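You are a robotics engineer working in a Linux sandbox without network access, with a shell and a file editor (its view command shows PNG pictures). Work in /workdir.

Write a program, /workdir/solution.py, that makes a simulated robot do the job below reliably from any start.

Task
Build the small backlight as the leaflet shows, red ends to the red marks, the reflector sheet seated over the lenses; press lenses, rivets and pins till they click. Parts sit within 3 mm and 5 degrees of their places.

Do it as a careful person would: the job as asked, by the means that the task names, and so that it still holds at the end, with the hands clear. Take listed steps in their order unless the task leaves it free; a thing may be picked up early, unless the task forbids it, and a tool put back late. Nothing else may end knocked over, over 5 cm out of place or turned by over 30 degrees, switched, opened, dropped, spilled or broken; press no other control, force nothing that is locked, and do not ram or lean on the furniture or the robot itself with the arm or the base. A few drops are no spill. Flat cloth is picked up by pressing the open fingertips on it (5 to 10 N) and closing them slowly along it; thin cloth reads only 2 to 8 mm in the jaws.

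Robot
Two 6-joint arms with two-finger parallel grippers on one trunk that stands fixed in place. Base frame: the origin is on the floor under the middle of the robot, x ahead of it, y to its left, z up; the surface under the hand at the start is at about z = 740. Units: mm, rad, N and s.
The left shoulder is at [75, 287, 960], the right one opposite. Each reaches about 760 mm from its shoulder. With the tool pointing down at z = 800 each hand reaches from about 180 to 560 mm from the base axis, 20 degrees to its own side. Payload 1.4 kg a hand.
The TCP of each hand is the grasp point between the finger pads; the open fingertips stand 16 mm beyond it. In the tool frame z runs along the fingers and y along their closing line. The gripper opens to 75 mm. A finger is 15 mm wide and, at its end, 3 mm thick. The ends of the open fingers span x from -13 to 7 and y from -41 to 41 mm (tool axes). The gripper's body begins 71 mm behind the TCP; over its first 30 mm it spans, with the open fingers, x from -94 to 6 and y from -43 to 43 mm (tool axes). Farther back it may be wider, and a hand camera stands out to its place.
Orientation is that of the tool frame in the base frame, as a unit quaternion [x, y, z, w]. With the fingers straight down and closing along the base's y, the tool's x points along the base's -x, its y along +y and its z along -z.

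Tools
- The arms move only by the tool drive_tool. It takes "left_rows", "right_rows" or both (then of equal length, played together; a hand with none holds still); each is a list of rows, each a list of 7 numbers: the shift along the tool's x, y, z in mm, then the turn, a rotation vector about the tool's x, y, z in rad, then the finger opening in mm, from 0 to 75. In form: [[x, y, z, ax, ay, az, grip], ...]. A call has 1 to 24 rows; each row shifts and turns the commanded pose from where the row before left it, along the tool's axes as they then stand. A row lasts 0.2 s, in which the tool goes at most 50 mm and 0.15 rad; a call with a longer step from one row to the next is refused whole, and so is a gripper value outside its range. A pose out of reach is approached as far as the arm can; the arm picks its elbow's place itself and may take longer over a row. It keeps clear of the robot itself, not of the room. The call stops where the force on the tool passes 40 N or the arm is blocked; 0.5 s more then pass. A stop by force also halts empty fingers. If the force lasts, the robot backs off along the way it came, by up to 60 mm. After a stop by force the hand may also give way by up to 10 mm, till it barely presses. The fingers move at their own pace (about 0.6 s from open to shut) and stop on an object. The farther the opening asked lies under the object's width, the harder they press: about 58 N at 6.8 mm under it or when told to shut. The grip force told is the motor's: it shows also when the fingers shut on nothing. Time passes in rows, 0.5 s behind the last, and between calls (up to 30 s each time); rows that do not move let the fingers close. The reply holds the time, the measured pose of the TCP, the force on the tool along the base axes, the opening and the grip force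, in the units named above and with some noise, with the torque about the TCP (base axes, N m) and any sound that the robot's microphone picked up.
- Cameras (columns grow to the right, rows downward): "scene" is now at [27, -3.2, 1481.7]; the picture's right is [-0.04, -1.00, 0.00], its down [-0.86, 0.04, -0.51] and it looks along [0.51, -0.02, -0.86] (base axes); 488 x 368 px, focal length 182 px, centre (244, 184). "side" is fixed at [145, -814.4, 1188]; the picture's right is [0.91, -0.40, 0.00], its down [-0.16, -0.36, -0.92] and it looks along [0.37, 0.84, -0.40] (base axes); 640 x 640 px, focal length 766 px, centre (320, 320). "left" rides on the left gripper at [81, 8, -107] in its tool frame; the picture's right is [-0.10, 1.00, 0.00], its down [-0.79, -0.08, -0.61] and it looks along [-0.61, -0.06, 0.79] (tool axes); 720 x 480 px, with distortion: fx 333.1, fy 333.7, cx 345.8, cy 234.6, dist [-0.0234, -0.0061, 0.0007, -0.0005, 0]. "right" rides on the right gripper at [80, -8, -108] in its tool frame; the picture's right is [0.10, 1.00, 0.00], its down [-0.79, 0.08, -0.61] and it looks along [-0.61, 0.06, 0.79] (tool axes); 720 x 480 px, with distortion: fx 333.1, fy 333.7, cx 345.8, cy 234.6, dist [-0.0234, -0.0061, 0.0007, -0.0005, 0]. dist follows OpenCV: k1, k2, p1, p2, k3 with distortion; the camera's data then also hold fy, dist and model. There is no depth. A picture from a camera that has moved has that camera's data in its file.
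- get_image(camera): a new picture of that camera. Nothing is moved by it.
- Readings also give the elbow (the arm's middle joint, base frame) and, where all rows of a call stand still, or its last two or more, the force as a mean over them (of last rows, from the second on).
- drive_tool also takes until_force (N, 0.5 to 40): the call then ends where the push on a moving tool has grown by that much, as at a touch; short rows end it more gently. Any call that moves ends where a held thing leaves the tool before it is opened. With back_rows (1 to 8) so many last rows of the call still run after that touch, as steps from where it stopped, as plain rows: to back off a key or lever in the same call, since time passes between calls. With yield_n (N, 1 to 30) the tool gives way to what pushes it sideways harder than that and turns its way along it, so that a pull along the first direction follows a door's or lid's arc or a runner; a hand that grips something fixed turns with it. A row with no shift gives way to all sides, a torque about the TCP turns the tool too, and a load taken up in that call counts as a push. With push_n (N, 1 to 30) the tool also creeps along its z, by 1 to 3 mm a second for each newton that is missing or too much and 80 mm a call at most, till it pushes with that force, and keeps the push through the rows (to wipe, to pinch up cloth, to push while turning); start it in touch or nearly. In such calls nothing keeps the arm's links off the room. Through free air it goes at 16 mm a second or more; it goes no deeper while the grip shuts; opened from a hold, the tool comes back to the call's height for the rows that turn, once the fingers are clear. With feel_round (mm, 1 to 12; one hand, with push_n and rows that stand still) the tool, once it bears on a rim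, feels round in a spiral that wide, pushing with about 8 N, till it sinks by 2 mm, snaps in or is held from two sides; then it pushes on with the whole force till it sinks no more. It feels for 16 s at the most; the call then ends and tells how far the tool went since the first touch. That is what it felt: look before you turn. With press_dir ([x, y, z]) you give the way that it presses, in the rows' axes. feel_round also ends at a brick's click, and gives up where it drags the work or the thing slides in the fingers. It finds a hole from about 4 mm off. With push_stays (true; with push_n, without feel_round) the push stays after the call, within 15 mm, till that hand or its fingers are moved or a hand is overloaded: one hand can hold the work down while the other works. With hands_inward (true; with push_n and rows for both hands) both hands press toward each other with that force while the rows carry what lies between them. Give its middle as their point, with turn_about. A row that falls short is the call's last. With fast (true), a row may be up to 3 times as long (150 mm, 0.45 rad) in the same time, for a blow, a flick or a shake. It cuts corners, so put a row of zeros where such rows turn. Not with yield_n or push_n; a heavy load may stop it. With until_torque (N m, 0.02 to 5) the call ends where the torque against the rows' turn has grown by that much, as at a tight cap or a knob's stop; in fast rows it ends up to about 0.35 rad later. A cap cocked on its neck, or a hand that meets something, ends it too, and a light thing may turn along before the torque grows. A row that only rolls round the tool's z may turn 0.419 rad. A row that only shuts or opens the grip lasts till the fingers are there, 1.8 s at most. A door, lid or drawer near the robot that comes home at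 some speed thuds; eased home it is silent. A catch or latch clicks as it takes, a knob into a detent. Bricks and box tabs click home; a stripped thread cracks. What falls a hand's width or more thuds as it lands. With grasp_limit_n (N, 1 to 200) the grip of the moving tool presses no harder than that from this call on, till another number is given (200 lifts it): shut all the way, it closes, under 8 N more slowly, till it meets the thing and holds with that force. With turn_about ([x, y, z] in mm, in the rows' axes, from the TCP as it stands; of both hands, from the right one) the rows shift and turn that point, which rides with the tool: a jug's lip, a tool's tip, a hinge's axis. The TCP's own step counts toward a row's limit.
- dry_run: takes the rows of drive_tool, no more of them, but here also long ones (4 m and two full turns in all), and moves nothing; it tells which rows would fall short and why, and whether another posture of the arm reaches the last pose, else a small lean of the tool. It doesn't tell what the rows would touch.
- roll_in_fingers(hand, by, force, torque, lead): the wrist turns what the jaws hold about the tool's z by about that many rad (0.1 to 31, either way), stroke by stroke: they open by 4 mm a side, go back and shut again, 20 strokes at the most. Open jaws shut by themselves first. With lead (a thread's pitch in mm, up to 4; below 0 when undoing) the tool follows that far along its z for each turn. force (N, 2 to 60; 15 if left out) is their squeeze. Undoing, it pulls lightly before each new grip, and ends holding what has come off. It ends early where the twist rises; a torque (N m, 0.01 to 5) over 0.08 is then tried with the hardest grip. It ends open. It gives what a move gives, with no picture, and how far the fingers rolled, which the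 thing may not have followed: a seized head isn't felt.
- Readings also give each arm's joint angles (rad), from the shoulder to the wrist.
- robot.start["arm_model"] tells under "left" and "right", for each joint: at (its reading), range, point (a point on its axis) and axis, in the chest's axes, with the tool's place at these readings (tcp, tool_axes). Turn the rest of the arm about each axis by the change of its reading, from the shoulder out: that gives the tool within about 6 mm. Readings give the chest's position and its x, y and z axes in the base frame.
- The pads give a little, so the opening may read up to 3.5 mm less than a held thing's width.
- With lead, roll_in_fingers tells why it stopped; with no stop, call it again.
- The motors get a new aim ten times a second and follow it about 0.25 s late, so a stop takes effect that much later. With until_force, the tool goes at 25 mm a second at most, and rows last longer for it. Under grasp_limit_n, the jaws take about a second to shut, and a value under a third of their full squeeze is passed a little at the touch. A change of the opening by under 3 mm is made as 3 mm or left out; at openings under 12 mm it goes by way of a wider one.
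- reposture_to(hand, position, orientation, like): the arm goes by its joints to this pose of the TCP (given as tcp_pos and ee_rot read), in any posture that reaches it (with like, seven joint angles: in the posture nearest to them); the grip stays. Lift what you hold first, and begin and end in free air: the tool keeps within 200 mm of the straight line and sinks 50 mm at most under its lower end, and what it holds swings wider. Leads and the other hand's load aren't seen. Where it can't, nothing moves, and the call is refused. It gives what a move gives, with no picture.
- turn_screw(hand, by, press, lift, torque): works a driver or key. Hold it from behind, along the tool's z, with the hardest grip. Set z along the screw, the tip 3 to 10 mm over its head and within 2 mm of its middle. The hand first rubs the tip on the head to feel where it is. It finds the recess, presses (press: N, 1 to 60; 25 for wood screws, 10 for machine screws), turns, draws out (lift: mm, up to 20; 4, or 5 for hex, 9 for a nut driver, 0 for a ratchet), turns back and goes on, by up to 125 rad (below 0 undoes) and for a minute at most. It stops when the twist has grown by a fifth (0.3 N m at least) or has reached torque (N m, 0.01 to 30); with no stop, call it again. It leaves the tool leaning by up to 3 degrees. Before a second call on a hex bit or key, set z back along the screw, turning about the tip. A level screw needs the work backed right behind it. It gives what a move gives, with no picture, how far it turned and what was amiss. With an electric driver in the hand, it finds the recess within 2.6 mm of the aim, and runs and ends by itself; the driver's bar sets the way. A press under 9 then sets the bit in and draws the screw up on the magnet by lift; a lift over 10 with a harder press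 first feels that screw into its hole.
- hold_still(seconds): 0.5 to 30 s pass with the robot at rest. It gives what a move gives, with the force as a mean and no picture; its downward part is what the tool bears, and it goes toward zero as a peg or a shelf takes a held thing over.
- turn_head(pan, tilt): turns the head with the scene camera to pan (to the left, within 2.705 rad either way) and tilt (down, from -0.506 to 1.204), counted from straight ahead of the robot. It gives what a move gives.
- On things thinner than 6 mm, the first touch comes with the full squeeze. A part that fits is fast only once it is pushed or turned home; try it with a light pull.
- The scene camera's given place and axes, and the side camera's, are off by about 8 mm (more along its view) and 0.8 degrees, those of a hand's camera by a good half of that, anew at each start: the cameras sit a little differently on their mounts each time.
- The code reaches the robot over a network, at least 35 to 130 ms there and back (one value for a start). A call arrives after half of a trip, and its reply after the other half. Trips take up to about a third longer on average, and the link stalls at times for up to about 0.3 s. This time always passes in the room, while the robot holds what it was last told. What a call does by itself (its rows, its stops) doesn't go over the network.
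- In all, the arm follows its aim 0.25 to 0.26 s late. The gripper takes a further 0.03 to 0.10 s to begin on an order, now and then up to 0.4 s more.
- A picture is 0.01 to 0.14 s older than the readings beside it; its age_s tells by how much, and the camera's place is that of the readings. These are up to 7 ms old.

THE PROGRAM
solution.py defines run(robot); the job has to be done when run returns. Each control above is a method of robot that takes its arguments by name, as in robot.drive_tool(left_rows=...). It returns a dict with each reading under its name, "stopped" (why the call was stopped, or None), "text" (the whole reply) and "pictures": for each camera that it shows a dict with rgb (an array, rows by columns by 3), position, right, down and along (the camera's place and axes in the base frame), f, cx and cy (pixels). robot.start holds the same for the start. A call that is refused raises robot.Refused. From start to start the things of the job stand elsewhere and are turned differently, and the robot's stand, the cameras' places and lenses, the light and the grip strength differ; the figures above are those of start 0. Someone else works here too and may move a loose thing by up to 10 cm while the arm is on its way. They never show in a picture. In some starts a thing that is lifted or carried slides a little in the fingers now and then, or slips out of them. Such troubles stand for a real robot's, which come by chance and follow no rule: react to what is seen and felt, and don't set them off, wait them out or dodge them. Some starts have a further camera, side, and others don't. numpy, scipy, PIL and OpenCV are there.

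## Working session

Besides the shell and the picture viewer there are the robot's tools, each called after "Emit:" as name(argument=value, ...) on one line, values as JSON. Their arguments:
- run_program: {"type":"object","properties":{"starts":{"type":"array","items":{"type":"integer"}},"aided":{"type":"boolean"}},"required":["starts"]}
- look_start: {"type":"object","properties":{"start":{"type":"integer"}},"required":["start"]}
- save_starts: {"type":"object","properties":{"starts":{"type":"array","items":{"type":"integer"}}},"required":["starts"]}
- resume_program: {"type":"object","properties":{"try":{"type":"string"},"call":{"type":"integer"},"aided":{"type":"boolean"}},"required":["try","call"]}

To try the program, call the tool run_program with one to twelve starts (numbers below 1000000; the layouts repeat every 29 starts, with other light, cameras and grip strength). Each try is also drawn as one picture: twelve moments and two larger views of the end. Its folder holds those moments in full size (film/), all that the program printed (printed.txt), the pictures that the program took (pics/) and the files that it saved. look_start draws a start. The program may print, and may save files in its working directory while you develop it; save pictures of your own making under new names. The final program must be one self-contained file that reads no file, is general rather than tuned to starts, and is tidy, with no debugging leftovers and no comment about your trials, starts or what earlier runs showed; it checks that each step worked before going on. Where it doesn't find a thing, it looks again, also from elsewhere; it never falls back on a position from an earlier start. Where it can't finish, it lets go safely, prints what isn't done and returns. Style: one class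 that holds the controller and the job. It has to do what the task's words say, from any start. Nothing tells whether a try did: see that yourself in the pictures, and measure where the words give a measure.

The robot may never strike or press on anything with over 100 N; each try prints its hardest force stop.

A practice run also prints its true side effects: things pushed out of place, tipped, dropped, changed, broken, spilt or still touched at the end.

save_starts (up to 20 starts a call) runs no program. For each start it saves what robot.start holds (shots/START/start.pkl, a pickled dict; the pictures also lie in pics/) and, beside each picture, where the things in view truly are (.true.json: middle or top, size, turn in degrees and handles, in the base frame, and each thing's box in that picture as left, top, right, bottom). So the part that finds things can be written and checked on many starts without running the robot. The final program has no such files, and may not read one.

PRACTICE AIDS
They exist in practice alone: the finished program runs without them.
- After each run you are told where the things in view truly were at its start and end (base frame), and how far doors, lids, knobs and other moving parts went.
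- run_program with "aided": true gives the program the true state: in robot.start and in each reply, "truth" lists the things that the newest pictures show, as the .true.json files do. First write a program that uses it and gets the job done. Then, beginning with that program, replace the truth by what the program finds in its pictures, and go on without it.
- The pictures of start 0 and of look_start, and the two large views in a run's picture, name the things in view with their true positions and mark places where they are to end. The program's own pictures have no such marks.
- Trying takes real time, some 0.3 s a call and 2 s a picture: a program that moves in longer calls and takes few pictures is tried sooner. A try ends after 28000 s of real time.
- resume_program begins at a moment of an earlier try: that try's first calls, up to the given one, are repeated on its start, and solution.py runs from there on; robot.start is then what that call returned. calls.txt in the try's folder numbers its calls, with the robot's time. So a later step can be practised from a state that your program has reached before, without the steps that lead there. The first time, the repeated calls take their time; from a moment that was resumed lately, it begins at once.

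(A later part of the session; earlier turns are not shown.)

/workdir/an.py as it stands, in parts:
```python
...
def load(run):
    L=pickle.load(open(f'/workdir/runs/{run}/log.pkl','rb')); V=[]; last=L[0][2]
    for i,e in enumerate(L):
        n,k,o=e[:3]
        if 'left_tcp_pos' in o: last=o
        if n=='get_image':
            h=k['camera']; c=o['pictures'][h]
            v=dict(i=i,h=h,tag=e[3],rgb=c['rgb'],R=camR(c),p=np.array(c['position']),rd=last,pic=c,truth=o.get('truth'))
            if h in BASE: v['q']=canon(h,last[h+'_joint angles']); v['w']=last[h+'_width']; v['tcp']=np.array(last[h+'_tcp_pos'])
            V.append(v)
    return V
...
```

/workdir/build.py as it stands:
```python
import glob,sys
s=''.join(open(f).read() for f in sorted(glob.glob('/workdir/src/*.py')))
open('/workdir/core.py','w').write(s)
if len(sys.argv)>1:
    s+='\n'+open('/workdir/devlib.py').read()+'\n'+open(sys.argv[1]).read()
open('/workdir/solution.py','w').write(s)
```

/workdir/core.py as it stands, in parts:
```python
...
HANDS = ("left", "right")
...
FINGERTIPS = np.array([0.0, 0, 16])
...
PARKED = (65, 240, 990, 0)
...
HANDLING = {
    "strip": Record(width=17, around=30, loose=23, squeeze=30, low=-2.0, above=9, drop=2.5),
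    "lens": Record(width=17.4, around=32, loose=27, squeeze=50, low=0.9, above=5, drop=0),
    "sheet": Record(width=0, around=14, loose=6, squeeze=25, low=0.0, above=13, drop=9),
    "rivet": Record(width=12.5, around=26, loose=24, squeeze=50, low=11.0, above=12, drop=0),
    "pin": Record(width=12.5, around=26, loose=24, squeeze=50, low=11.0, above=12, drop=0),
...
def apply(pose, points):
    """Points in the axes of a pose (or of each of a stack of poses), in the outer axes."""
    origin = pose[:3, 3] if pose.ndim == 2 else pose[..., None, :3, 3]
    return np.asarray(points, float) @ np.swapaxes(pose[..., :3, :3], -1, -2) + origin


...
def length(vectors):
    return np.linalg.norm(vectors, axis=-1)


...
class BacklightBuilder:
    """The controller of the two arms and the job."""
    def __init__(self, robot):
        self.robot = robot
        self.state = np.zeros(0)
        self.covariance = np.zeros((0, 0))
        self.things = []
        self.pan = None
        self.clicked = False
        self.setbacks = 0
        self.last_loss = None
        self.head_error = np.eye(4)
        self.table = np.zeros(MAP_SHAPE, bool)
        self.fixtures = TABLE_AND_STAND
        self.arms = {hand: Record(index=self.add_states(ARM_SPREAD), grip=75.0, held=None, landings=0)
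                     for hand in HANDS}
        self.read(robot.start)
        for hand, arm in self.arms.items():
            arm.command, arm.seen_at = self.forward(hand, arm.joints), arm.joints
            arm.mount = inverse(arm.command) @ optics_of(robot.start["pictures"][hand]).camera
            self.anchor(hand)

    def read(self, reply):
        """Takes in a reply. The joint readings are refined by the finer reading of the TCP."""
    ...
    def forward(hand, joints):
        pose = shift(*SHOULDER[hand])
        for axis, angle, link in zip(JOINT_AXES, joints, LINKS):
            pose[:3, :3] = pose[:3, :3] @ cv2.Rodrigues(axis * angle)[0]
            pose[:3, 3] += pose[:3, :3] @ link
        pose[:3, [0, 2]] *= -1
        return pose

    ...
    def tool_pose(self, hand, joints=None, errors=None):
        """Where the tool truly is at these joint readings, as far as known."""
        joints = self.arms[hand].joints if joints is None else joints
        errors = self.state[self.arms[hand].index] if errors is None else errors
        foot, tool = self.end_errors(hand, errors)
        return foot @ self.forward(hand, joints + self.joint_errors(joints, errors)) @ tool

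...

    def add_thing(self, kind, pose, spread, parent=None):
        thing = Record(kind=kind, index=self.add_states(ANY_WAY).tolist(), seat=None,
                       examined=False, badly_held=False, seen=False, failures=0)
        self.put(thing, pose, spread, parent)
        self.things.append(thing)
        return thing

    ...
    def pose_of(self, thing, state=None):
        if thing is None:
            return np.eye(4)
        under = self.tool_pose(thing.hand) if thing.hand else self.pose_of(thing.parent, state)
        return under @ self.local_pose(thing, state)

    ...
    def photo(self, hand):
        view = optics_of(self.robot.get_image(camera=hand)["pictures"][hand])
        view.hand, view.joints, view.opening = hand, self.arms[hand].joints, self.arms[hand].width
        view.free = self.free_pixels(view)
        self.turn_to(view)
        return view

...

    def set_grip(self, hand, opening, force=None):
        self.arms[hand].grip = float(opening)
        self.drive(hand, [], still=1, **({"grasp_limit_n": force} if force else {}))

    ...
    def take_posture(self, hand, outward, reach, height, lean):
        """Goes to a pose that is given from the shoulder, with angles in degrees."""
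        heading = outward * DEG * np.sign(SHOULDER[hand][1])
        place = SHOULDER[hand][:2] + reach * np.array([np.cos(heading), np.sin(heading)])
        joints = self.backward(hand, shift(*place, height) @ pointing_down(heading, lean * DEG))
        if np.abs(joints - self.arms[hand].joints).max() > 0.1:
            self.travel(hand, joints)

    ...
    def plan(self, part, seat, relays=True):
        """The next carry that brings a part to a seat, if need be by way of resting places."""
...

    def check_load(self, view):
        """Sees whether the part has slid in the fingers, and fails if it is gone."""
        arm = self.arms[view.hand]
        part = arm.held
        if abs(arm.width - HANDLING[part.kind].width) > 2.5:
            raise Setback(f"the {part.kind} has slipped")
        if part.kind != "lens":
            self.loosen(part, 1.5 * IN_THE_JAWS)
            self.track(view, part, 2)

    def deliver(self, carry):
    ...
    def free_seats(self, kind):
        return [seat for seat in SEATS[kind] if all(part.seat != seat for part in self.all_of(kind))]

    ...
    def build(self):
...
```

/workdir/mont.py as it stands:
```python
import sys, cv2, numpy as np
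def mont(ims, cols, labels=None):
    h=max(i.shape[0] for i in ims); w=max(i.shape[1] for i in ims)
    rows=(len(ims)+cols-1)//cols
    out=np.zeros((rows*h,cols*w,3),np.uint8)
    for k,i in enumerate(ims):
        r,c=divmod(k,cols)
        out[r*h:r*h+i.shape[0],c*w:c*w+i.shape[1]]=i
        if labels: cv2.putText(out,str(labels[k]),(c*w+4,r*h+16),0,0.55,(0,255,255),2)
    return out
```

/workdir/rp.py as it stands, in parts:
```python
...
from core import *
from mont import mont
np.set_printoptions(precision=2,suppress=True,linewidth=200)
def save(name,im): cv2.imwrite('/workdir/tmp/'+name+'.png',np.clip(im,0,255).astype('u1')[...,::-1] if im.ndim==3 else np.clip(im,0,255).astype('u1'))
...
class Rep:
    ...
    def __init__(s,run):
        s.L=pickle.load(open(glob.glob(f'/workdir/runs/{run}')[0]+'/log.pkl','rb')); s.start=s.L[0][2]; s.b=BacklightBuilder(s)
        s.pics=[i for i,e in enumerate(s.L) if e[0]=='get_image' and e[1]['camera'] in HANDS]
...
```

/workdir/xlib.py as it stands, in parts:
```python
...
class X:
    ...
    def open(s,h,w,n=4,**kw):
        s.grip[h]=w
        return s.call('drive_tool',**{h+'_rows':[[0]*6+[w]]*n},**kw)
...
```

```bash
cd /workdir && cat > src/70_run.py <<'E'

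    def give_up(self):
        """Puts down what the hands hold and takes them out of the way."""
        for hand, arm in self.arms.items():
            try:
                if arm.held:
                    self.deliver(self.plan(arm.held, None))
                self.take_posture(hand, *PARKED)
            except (Setback, self.robot.Refused) as setback:
                print(f"The {hand} hand could not finish clearing up:", setback)
                self.set_grip(hand, 30)


def run(robot):
    builder = BacklightBuilder(robot)
    try:
        builder.build()
        print("The backlight is built.")
    except (Setback, robot.Refused) as setback:
        builder.give_up()
        print(f"Stopped because {setback}. Not fitted:",
              ", ".join(f"{len(builder.free_seats(kind))} x {kind}" for kind in HANDLING if builder.free_seats(kind)))
E
cat > devlib.py <<'E'
import zlib, pickle, time, traceback, copy
np.set_printoptions(precision=2,suppress=True,linewidth=200)
class Spy:
    def __init__(s,robot):
        s.r=robot; s.start=robot.start; s.Refused=robot.Refused; s.log=[('start',None,robot.start,None)]; s.b=None; s.f=open('dev.txt','w'); s.t0=time.time(); s.t=0; s.depth=0; s.truth=robot.start.get('truth')
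        s.stream=open('log.pkl','wb'); pickle.dump(s.log[0],s.stream)
    def say(s,*a): print(f'[{len(s.log)-1} {s.t:.0f}s]'+' '*s.depth,*a,file=s.f,flush=True)
    def __getattr__(s,name):
        def call(**k):
            o=getattr(s.r,name)(**k)
            st=None
            if name=='get_image' and s.b is not None: st=zlib.compress(pickle.dumps({a:v for a,v in s.b.__dict__.items() if a not in('robot','views','reading') and not callable(v)}),1)
            oo=dict(o); oo['pictures']={c:{**p,'rgb':cv2.imencode('.png',p['rgb'],[cv2.IMWRITE_PNG_COMPRESSION,1])[1]} for c,p in o.get('pictures',{}).items()}
            s.t=o.get('time_s',s.t)
            if name=='get_image': s.truth=o.get('truth')
            if o.get('heard'): s.say('HEARD',o['heard'])
            if o.get('stopped'): s.say('STOPPED',o['stopped'])
            s.log.append(None); pickle.dump((name,k,oo,st),s.stream); s.stream.flush(); return o
        return call
    def save(s):
        s.say('real',round(time.time()-s.t0),'cpu',round(time.process_time()))
def load_log(run):
    f=open(f'/workdir/runs/{run}/log.pkl','rb'); L=[]
    try:
        while 1: L.append(pickle.load(f))
    except Exception: pass
    return L[0] if isinstance(L[0],list) else L
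def restore(r,run,i):
    L=load_log(run)
    while L[i][3] is None: i-=1
    b=r.b=BacklightBuilder.__new__(BacklightBuilder); b.__dict__.update(pickle.loads(zlib.decompress(L[i][3]))); b.robot=r; b.read(r.hold_still(seconds=.5))
    for h in HANDS: b.arms[h].command=b.forward(h,b.arms[h].joints); b.arms[h].landings=0
    return b
def brief(b,a):
    if isinstance(a,Record):
        if hasattr(a,'rest'): P=b.pose_of(a); return f'{a.kind}#{a.index[0]//6}{P[:3,3].round(1)}y{np.degrees(np.arctan2(P[1,0],P[0,0])):.0f}t{np.degrees(np.arccos(min(1,P[2,2]))):.0f}'
        if hasattr(a,'grasp'): return f'{a.hand} {brief(b,a.part)} cost{a.cost:.1f} lean{np.degrees(np.arccos(-a.grasp[2,2])):.0f} -> {a.stop.seat or a.end[:3,3].round()}'
        return 'rec'
    if isinstance(a,np.ndarray): return str(a[:3,3].round(1) if a.shape==(4,4) else a.round(1))
    return '' if callable(a) else str(a)
def trace(r,names):
    for n in names:
        def mk(n,f):
            def g(b,*a,**k):
                r.b=b; r.say(n,*[brief(b,x) for x in a]); r.depth+=1
                try: return f(b,*a,**k)
                except Exception as e:
                    if not hasattr(e,'told'): e.told=1; r.say('EXC',repr(e))
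                    raise
                finally: r.depth-=1
            return g
        if hasattr(BacklightBuilder,n): setattr(BacklightBuilder,n,mk(n,getattr(BacklightBuilder,n)))
    B=BacklightBuilder
    def wrapm(n,after,before=lambda *a,**k:None):
        f=getattr(B,n)
        def g(b,*a,**k):
            c=before(b,*a,**k); o=f(b,*a,**k); after(b,o,c,*a,**k); return o
        setattr(B,n,g)
    wrapm('add_thing',lambda b,o,c,*a,**k:r.say('+',brief(b,o)))
    seen=[]
    wrapm('absorb',lambda b,o,c,v,t,p,*a,**k:seen.append(f'{t.kind}#{t.index[0]//6}:{len(p)}/{np.median(o):.2f}/d{length((inverse(b.tool_pose(v.hand))@b.pose_of(t)-c)[:3,3]):.1f}'),lambda b,v,t,*a,**k:inverse(b.tool_pose(v.hand))@b.pose_of(t))
    def looked(b,o,c,hand,wanted=None,*a,**k): r.say('look',hand,wanted and (wanted.kind,bool(wanted.seen)) or '',*seen); seen.clear()
    wrapm('look',looked)
    def loaded(b,o,c,v): h=b.arms[v.hand]; r.say('load w',h.width,b.state[h.held.index]*[1,1,1,57,57,57],*seen); seen.clear()
    wrapm('check_load',loaded)
    def moved(b,o,c,hand,pose,*a,**k): r.say('  mv',apply(pose,FINGERTIPS).round(1),'miss',(apply(b.tool_pose(hand),FINGERTIPS)-apply(pose,FINGERTIPS)).round(1),'F',b.arms[hand].force,'w',b.arms[hand].width)
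    wrapm('move',moved)
    wrapm('set_grip',lambda b,o,c,hand,*a,**k:r.say('  grip',a,b.arms[hand].width,apply(b.tool_pose(hand),FINGERTIPS).round(1)))
NAMES='survey calibrate_camera inspect find_large learn_arm search examine pick deliver press_home let_go check_seat withdraw take_stock fit_one forget give_up settle audit'.split()
E
cat > tmp/t_full.py <<'E'
_run=run
def run(robot):
    global MOST_SETBACKS
    MOST_SETBACKS=4
    r=Spy(robot); trace(r,NAMES)
    try: _run(r)
    except Exception: r.say(traceback.format_exc()); print(traceback.format_exc())
    r.save()
E
python3 - <<'E'
s=open('/workdir/rp.py').read()
s=s.replace("s.L=pickle.load(open(glob.glob(f'/workdir/runs/{run}')[0]+'/log.pkl','rb'));","s.L=load_log(glob.glob(f'/workdir/runs/{run}')[0].split('/')[-1]);")
s=s.replace("from mont import mont","from mont import mont\nexec(open('/workdir/devlib.py').read())")
open('/workdir/rp.py','w').write(s)
E
python3 build.py tmp/t_full.py && python3 -c "import solution" && python3 -m pyflakes core.py 2>&1 | head
```

```text
python3.13: No module named pyflakes
```

Emit:
run_program(starts=[0,1], aided=true)

```text
start 0: the program ran to its end; ended at 183 s after 104 calls; force stops 0; side effects: none; picture: runs/012_start0/film.png
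truly, at the start (base frame, mm): small backlight pan middle [487.0, 126.0, 759.0], turned -87.0 degrees; short backlight strip middle [455.0, -123.0, 765.0], turned 0.0 degrees; short backlight strip middle [455.0, -173.0, 765.0], turned 0.0 degrees; small reflector sheet middle [473.0, 517.0, 753.0], turned 159.0 degrees; clip-on lens middle [310.0, -230.0, 765.0], turned -90.0 degrees; clip-on lens middle [352.0, -230.0, 765.0], turned -90.0 degrees; clip-on lens middle [394.0, -230.0, 765.0], turned -90.0 degrees; clip-on lens middle [436.0, -230.0, 765.0], turned -90.0 degrees; clip-on lens middle [310.0, -280.0, 765.0], turned -90.0 degrees; clip-on lens middle [352.0, -280.0, 765.0], turned -90.0 degrees; clip-on lens middle [394.0, -280.0, 765.0], turned -90.0 degrees; clip-on lens middle [436.0, -280.0, 765.0], turned -90.0 degrees; push rivet middle [641.0, 73.0, 749.0], turned -132.0 degrees; push rivet middle [682.0, -120.0, 749.0], turned 154.0 degrees; push rivet middle [341.0, -365.0, 749.0], turned 163.0 degrees; push rivet middle [756.0, -175.0, 749.0], turned -159.0 degrees
truly, at the end (base frame, mm): small backlight pan middle [487.0, 126.0, 759.0], turned -87.0 degrees; short backlight strip middle [520.0, 127.0, 751.0], turned -86.0 degrees; short backlight strip middle [466.0, 119.0, 751.0], turned -86.0 degrees; small reflector sheet middle [473.0, 517.0, 753.0], turned 159.0 degrees; clip-on lens middle [310.0, -230.0, 765.0], turned -90.0 degrees; clip-on lens middle [352.0, -230.0, 765.0], turned -90.0 degrees; clip-on lens middle [394.0, -230.0, 765.0], turned -90.0 degrees; clip-on lens middle [436.0, -230.0, 765.0], turned -90.0 degrees; clip-on lens middle [310.0, -280.0, 765.0], turned -90.0 degrees; clip-on lens middle [352.0,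 -280.0, 765.0], turned -90.0 degrees; clip-on lens middle [394.0, -280.0, 765.0], turned -90.0 degrees; clip-on lens middle [436.0, -280.0, 765.0], turned -90.0 degrees; push rivet middle [641.0, 73.0, 749.0], turned -132.0 degrees; push rivet middle [682.0, -120.0, 749.0], turned 154.0 degrees; push rivet middle [341.0, -365.0, 749.0], turned 163.0 degrees; push rivet middle [756.0, -175.0, 749.0], turned -159.0 degrees
Setback: the strip is not in its seat
Setback: the strip did not come into the jaws
Setback: no hand can bring a strip to its place
Setback: no hand can bring a strip to its place
Setback: no hand can bring a strip to its place
Stopped because no hand can bring a strip to its place. Not fitted: 1 x strip, 8 x lens, 1 x sheet, 4 x rivet, 4 x pin

start 1: the program ran to its end; ended at 583 s after 447 calls; force stops 0; side effects: bl lens7 is still touched; picture: runs/012_start1/film.png
truly, at the start (base frame, mm): small backlight pan middle [468.0, 233.0, 759.0], turned -89.0 degrees; short backlight strip middle [447.0, 4.0, 765.0], turned 0.0 degrees; short backlight strip middle [447.0, -46.0, 765.0], turned 0.0 degrees; small reflector sheet middle [466.0, 597.0, 753.0], turned -170.0 degrees; clip-on lens middle [302.0, -103.0, 765.0], turned -90.0 degrees; clip-on lens middle [344.0, -103.0, 765.0], turned -90.0 degrees; clip-on lens middle [386.0, -103.0, 765.0], turned -90.0 degrees; clip-on lens middle [428.0, -103.0, 765.0], turned -90.0 degrees; clip-on lens middle [302.0, -153.0, 765.0], turned -90.0 degrees; clip-on lens middle [344.0, -153.0, 765.0], turned -90.0 degrees; clip-on lens middle [386.0, -153.0, 765.0], turned -90.0 degrees; clip-on lens middle [428.0, -153.0, 765.0], turned -90.0 degrees; push rivet middle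 [650.0, 83.0, 749.0], turned -95.0 degrees; push rivet middle [616.0, -313.0, 749.0], turned 56.0 degrees; push rivet middle [607.0, 245.0, 749.0], turned -161.0 degrees; push rivet middle [640.0, 146.0, 749.0], turned 34.0 degrees
truly, at the end (base frame, mm): small backlight pan middle [468.0, 232.0, 759.0], turned -89.0 degrees; short backlight strip middle [502.0, 231.0, 751.0], turned -89.0 degrees; short backlight strip middle [434.0, 230.0, 751.0], turned -89.0 degrees; small reflector sheet middle [466.0, 597.0, 753.0], turned -170.0 degrees; clip-on lens middle [504.0, 128.0, 755.0], turned -48.0 degrees; clip-on lens middle [503.0, 196.0, 755.0], turned -49.0 degrees; clip-on lens middle [500.0, 334.0, 757.0], turned -39.0 degrees; clip-on lens middle [435.0, 195.0, 755.0], turned -59.0 degrees; clip-on lens middle [501.0, 266.0, 755.0], turned -39.0 degrees; clip-on lens middle [436.0, 127.0, 755.0], turned -58.0 degrees; clip-on lens middle [433.0, 265.0, 755.0], turned -29.0 degrees; clip-on lens middle [165.0, 509.0, 977.0], turned 18.0 degrees; push rivet middle [650.0, 83.0, 749.0], turned -95.0 degrees; push rivet middle [616.0, -313.0, 749.0], turned 56.0 degrees; push rivet middle [607.0, 245.0, 749.0], turned -161.0 degrees; push rivet middle [640.0, 146.0, 749.0], turned 34.0 degrees
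Setback: the lens did not click
Setback: the lens did not click
Setback: the lens did not click
Setback: no hand can bring a lens to its place
Setback: no hand can bring a lens to its place
Traceback (most recent call last):
  File "solution.py", line 1539, in run
    builder.build()
    ~~~~~~~~~~~~~^^
  File "solution.py", line 1515, in build
    self.fit_one(kind)
    ~~~~~~~~~~~~^^^^^^
  File "solution.py", line 1591, in g
    try: return f(b,*a,**k)
                ~^^^^^^^^^^
  File "solution.py", line 1498, in fit_one
    raise Setback(f"no hand can bring a {kind} to its place")
RuntimeError: no hand can bring a lens to its place

During handling of the above exception, another exception occurred:

Traceback (most recent call last):
  File "solution.py", line 1621, in run
    try: _run(r)
         ~~~~^^^
  File "solution.py", line 1542, in run
    builder.give_up()
    ~~~~~~~~~~~~~~~^^
  File "solution.py", line 1591, in g
    try: return f(b,*a,**k)
                ~^^^^^^^^^^
  File "solution.py", line 1529, in give_up
    self.deliver(self.plan(arm.held, None))
                 ~~~~~~~~~^^^^^^^^^^^^^^^^
  File "solution.py", line 989, in plan
    stops = [self.rate(self.stop_at_seat(part.kind, seat), part.kind, grasps, heights)]
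                       ~~~~~~~~~~~~~~~~~^^^^^^^^^^^^^^^^^
  File "solution.py", line 1005, in stop_at_seat
    parent, pose = self.pan, shift(*seat)
                             ~~~~~^^^^^^^
TypeError: <run_path>.shift() argument after * must be an iterable, not NoneType
```

```bash
cd /workdir; cut -c1-220 runs/012_start0/dev.txt
```

```text
[0 0s] survey
[0 0s]  calibrate_camera left
[0 0s]  calibrate_camera right
[3 7s]  + pan#9[491. 111. 740.]y-86t0
[3 7s]  + sheet#10[479. 511. 740.]y158t0
[3 7s]  + board#11[ 447. -213.  740.]y0t0
[3 7s]  find_large pan#9[491. 111. 740.]y-86t0 rec
[3 7s]   inspect pan#9[491. 111. 740.]y-86t0
[5 14s]    look left ('pan', True) pan#9:10/0.17/d26.1
[5 14s]  find_large sheet#10[479. 511. 740.]y158t0 rec
[5 14s]   inspect sheet#10[479. 523. 740.]y158t0
[7 18s]    look left ('sheet', True) sheet#10:16/0.05/d9.9
[7 18s]  learn_arm left
[9 21s]   look left  pan#9:8/0.06/d0.8 sheet#10:4/0.09/d1.0
[11 25s]   look left  pan#9:7/0.25/d0.5
[13 27s]   look left  pan#9:9/0.19/d2.4
[15 30s]   look left  sheet#10:17/0.07/d0.2
[15 30s]  find_large board#11[ 447. -213.  740.]y0t0 rec
[15 30s]   inspect board#11[ 447. -197.  740.]y0t0
[18 37s]    look right ('board', True) board#11:8/0.04/d18.3
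[18 37s]  + strip#12[ 456.9 -123.4  762. ]y-0t0
[18 37s]  + strip#13[ 456.5 -173.4  762. ]y-0t0
[18 37s]  + lens#14[ 311.1 -229.3  761. ]y-0t0
[18 37s]  + lens#15[ 310.8 -279.3  761. ]y-0t0
[18 37s]  + lens#16[ 353.1 -229.6  761. ]y-0t0
[18 37s]  + lens#17[ 352.8 -279.6  761. ]y-0t0
[18 37s]  + lens#18[ 395.1 -229.9  761. ]y-0t0
[18 37s]  + lens#19[ 394.8 -279.9  761. ]y-0t0
[18 37s]  + lens#20[ 437.1 -230.2  761. ]y-0t0
[18 37s]  + lens#21[ 436.8 -280.2  761. ]y-0t0
[18 37s]  learn_arm right
[20 40s]   look right  board#11:8/0.06/d2.1 strip#12:4/0.08/d0.3 strip#13:4/0.15/d0.1 lens#18:103/0.10/d0.1 lens#20:78/0.27/d0.1
[22 44s]   look right  board#11:4/0.06/d0.3 strip#12:4/0.22/d0.5 strip#13:4/0.16/d0.0 lens#17:85/0.14/d0.2 lens#18:66/0.26/d0.1 lens#19:69/0.33/d0.2 lens#20:66/0.15/d0.1 lens#21:55/0.22/d0.2
[24 48s]   look right  board#11:8/0.06/d1.3 strip#12:3/0.13/d0.2 lens#18:92/0.20/d0.0 lens#20:79/0.24/d0.0 lens#21:78/0.12/d0.2
[26 51s]   look right  pan#9:7/0.10/d2.7
[26 51s]  search {'lens': array([[9.5, 0. ],
       [9.5, 1.5],
       [9. , 3. ],
       [9. , 6.3],
       [8.3, 7.6],
       [6. , 9. ]]), 'rivet': array([[ 0.7,  0. ],
       [ 2. ,  3. ],
       [ 2. ,  9. ],
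       [ 7. ,  9. ],
       [ 7. , 16.5],
       [ 5.5, 18. ]]), 'pin': array([[ 1.2,  0. ],
       [ 2.8,  3.5],
       [ 2.8,  9. ],
       [ 7. ,  9. ],
       [ 7. , 18. ],
       [ 3.2, 18. ],
       [ 0.7, 34. ]])}
[28 55s]   look right  board#11:4/0.05/d0.8 strip#13:3/0.06/d0.3 lens#14:55/0.52/d0.1 lens#15:59/0.58/d0.2 lens#16:48/0.20/d0.1 lens#17:53/0.36/d0.1 lens#18:48/0.38/d0.1 lens#19:48/0.51/d0.1
[28 55s]   + pin#22[ 275.7 -195.3  740. ]y0t0
[28 55s]   + rivet#23[ 341.1 -366.3  740. ]y0t0
[28 55s]   + pin#24[ 378.7 -348.   740. ]y0t0
[28 55s]   + pin#25[ 479.9 -399.   740. ]y0t0
[30 59s]   look right  board#11:7/0.09/d0.6 strip#12:4/0.14/d0.1 strip#13:4/0.14/d0.1 lens#18:62/0.61/d0.1 lens#20:68/0.60/d0.1 lens#21:61/0.55/d0.1
[30 59s]   + rivet#26[ 702.3 -120.7  747. ]y180t90
[32 62s]   look right  pan#9:4/0.05/d0.3 board#11:8/0.07/d0.5 strip#12:4/0.08/d0.0 strip#13:4/0.08/d0.0 lens#20:60/0.45/d0.1
[32 62s]   + pin#27[ 545.6 -382.4  740. ]y0t0
[32 62s]   + rivet#28[612.3  40.  779.6]y-135t55
[34 65s]   look right  board#11:6/0.10/d0.7
[34 65s]   + rivet#29[ 770.5 -168.6  740.6]y-150t55
[34 65s] fit_one strip
[34 65s]  pick left strip#12[ 455.6 -124.8  762. ]y0t0 cost2.3 lean35 -> (0.0, 34.0, 8.0)
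[38 76s]   look left ('strip', True) pan#9:3/0.28/d0.2 board#11:5/0.12/d1.4 strip#13:3/0.09/d0.1 lens#18:85/0.24/d0.2 lens#20:88/0.26/d0.0 lens#21:71/0.24/d0.1 strip#12:3/0.07/d0.1
[39 78s]     mv [ 443.8 -124.7  765.4] miss [-0.  -1.3  0.6] F [-1.97  2.68  0.59] w 30.6
[40 78s]   look left ('strip', False) strip#13:3/0.35/d1.2 lens#20:70/0.47/d0.2
[41 79s]     mv [ 443.8 -124.8  762.9] miss [-0.5 -0.4  0.4] F [ 0.32 -0.51  0.67] w 30.6
[42 80s]     mv [ 443.8 -124.8  762.9] miss [ 0.2 -0.3 -0.1] F [ 0.4  -0.65  0.4 ] w 30.6
[43 82s]     grip (0, 30) 17.0 [ 443.9 -125.3  762.8]
[44 83s]     mv [ 443.9 -125.3  802.8] miss [-0.2  0.7 -2.3] F [ 1.98 -2.64 -1.18] w 17.0
[44 83s]  deliver left strip#12[ 455.5 -124.6  799.7]y0t0 cost2.3 lean35 -> (0.0, 34.0, 8.0)
[46 87s]   look left ('pan', True) pan#9:6/0.23/d1.8
[46 87s]   load w 17.0 [-0.29 -0.11  0.24  0.01  0.32  0.02] strip#12:2/0.20/d0.4
[47 88s]     mv [520.6 137.6 759.8] miss [-0.1  1.3  0.9] F [-0.23 -0.18  1.06] w 17.0
[48 88s]   look left  pan#9:4/0.26/d0.8
[48 88s]   load w 17.0 [-0.36 -0.13  0.35  0.03  0.39  0.03] strip#12:2/0.07/d0.1
[49 90s]     mv [520.6 137.8 757.8] miss [ 0.5  0.9 -0.3] F [1.17 0.36 0.32] w 17.0
[50 91s]     mv [520.6 137.8 757.8] miss [-0.8 -0.  -1.8] F [ 2.85  0.08 -0.64] w 17.0
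[51 92s]     mv [520.6 137.8 757.8] miss [-1.2 -0.5 -2. ] F [ 4.16 -0.08 -1.28] w 17.0
[52 94s]     mv [520.6 137.8 751.8] miss [-0.1 -0.6  0.6] F [-0.6   0.43  0.65] w 17.0
[53 95s]     mv [520.6 137.8 749.3] miss [-0.3 -1.1  2.6] F [-2.92  1.24  4.78] w 17.0
[53 95s]   let_go left [ 0. 34.  8.] pan#9[487.3 123.3 740. ]y-86t0
[54 96s]      grip (23,) 22.9 [520.2 136.5 752.1]
[55 97s]      mv [520.2 136.5 787.1] miss [-1.  -1.6 -1.4] F [ 0.25  0.27 -1.3 ] w 23.0
[55 97s]   check_seat strip#12[521.2 125.4 748. ]y-86t0
[55 97s]    inspect strip#12[521.2 125.4 748. ]y-86t0
[57 101s]     look left ('strip', True) pan#9:11/0.17/d1.1 strip#12:4/0.06/d0.6
[57 101s] fit_one strip
[57 101s]  pick left strip#13[ 455.8 -174.8  762. ]y-0t0 cost3.9 lean45 -> (0.0, -34.0, 8.0)
[59 104s]   look left ('strip', False) board#11:3/0.10/d1.9 lens#18:93/0.31/d0.1 lens#19:78/0.26/d0.2 lens#20:69/0.24/d0.0 lens#21:71/0.31/d0.1
[59 104s]   inspect strip#13[ 455.7 -174.8  762. ]y-0t0 ['left']
[61 107s]    look left ('strip', True) board#11:4/0.13/d1.0 lens#14:58/0.19/d0.4 lens#15:53/0.22/d0.1 lens#16:58/0.32/d0.2 lens#17:49/0.36/d0.1 lens#18:55/0.22/d0.0 lens#19:46/0.36/d0.0 strip#13:5/0.20/d0.1
[63 110s]   look left  board#11:4/0.08/d0.9 lens#18:94/0.29/d0.0 lens#19:77/0.30/d0.1 lens#20:71/0.24/d0.0 lens#21:68/0.21/d0.0
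[64 112s]     mv [ 399.2 -174.9  766. ] miss [ 0.6 -0.   0.2] F [-0.84  1.7   1.13] w 30.1
[65 112s]   look left ('strip', False) lens#16:59/0.24/d0.4 lens#18:51/0.25/d0.0 lens#19:58/0.22/d0.1 lens#20:65/0.31/d0.0 lens#21:71/0.34/d0.0
[66 114s]     mv [ 399.2 -174.8  763.5] miss [0.1 0.5 0.1] F [-2.19  3.8   1.25] w 30.1
[67 116s]     grip (0, 30) 17.0 [ 400.4 -174.4  763.4]
[68 117s]     mv [ 400.4 -174.4  803.4] miss [ 0.5  1.6 -3.5] F [ 1.04 -2.09 -1.67] w 17.0
[68 117s]  deliver left strip#13[ 456.1 -172.8  798.1]y0t0 cost3.9 lean45 -> (0.0, -34.0, 8.0)
[70 121s]   look left ('pan', True) pan#9:6/0.22/d0.5
[70 121s]   load w 17.0 [-0.6  -0.   -0.69 -0.02  0.08 -0.02] strip#13:2/0.22/d0.8
[71 123s]     mv [450.  176.2 759.5] miss [ 0.2 -0.8  0.4] F [-1.76 -0.34  0.51] w 17.0
[72 123s]   look left  pan#9:3/0.09/d1.0
[72 123s]   load w 17.0 [-0.49  0.11 -0.99 -0.03  0.08 -0.04] strip#13:2/0.17/d0.4
[73 124s]     mv [449.7 176.  757.4] miss [ 1.  -0.3  0.9] F [-2.22 -0.1   0.58] w 17.0
[74 125s]     mv [449.7 176.  757.4] miss [ 0.2 -0.1  0.2] F [ 1.18 -0.01 -0.34] w 17.0
[75 127s]     mv [449.7 176.  751.4] miss [ 0.7 -2.9  4.4] F [-1.59  2.17  8.25] w 17.0
[76 128s]     mv [449.7 176.  748.9] miss [ 1.5 -4.2  6.5] F [-2.89  2.98 11.45] w 17.0
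[76 128s]   let_go left [  0. -34.   8.] pan#9[487.1 123.3 740. ]y-86t0
[77 129s]      grip (23,) 23.0 [451.1 172.1 752.3]
[78 130s]      mv [451.1 172.1 787.3] miss [ 1.1 -0.2 -3. ] F [ 0.63  0.12 -1.33] w 22.9
[78 130s]   check_seat strip#13[453.2 121.2 748. ]y-86t0
[78 130s]    inspect strip#13[453.2 121.2 748. ]y-86t0
[80 134s]     look left ('strip', False) pan#9:11/0.17/d0.1 strip#12:3/0.09/d0.3 lens#20:52/0.23/d0.2 lens#21:45/0.22/d0.0
[82 136s]     look left ('strip', True) pan#9:12/0.15/d1.5 sheet#10:10/0.09/d0.5 strip#12:3/0.10/d0.0 strip#13:4/0.06/d12.4
[82 136s]    EXC RuntimeError('the strip is not in its seat')
[82 136s] withdraw
[82 136s] take_stock
[84 141s] fit_one strip
[84 141s]  pick left strip#13[464.3 117.3 751.6]y-88t0 cost5.1 lean5 -> (0.0, -34.0, 8.0)
[86 149s]   look left ('strip', True) pan#9:4/0.21/d0.8 strip#13:4/0.64/d0.1
[87 150s]     mv [464.8 101.8 754.9] miss [ 0.4 -0.8  2. ] F [-0.71  0.56  0.69] w 29.9
[88 150s]   look left ('strip', True) pan#9:3/0.26/d0.9 strip#13:3/0.16/d0.2
[89 152s]     mv [464.9 101.8 752.3] miss [ 0.8 -1.2  0.5] F [-0.23  0.4   0.53] w 29.9
[90 153s]     mv [464.9 101.8 752.3] miss [ 0.9 -1.1  0.5] F [-1.55  0.8   0.08] w 29.9
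[91 154s]     mv [464.9 101.8 752.3] miss [ 0.9 -1.1  0.5] F [-1.04  0.57  0.18] w 29.9
[92 156s]     mv [464.9 101.8 752.3] miss [ 0.9 -1.1  0.5] F [-1.3   0.16 -0.09] w 29.9
[93 157s]     mv [464.9 101.8 752.3] miss [ 1.  -1.1  0.5] F [-0.68  0.41  0.17] w 29.9
[94 158s]     mv [464.9 101.8 752.3] miss [ 0.6 -0.9  0.6] F [ 1.61 -1.08  0.54] w 30.1
[95 160s]     grip (0, 30) 0.0 [465.9 100.3 753.4]
[96 161s]     grip (30,) 29.9 [463.4 100.8 753.1]
[96 161s]   EXC RuntimeError('the strip did not come into the jaws')
[96 161s] withdraw
[97 162s]    mv [463.4 100.8 788.1] miss [-0.1 -1.  -0.9] F [-0.57  0.47 -1.04] w 30.1
[97 162s] take_stock
[99 167s]  find_large strip#13[464.4 117.3 751.7]y-88t0 rec
[99 167s]   inspect strip#13[467.  115.  745.6]y-86t0
[101 175s]    look left ('strip', True) pan#9:11/0.17/d0.6 strip#12:3/0.13/d0.0 lens#20:51/0.29/d0.1 strip#13:6/0.07/d3.9
[101 175s] fit_one strip
[101 175s]  EXC RuntimeError('no hand can bring a strip to its place')
[101 175s] withdraw
[101 175s] take_stock
[103 179s] fit_one strip
[103 179s]  EXC RuntimeError('no hand can bring a strip to its place')
[103 179s] withdraw
[103 179s] take_stock
[104 179s] fit_one strip
[104 179s]  EXC RuntimeError('no hand can bring a strip to its place')
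[104 179s] give_up
[104 179s] real 227 cpu 32
```

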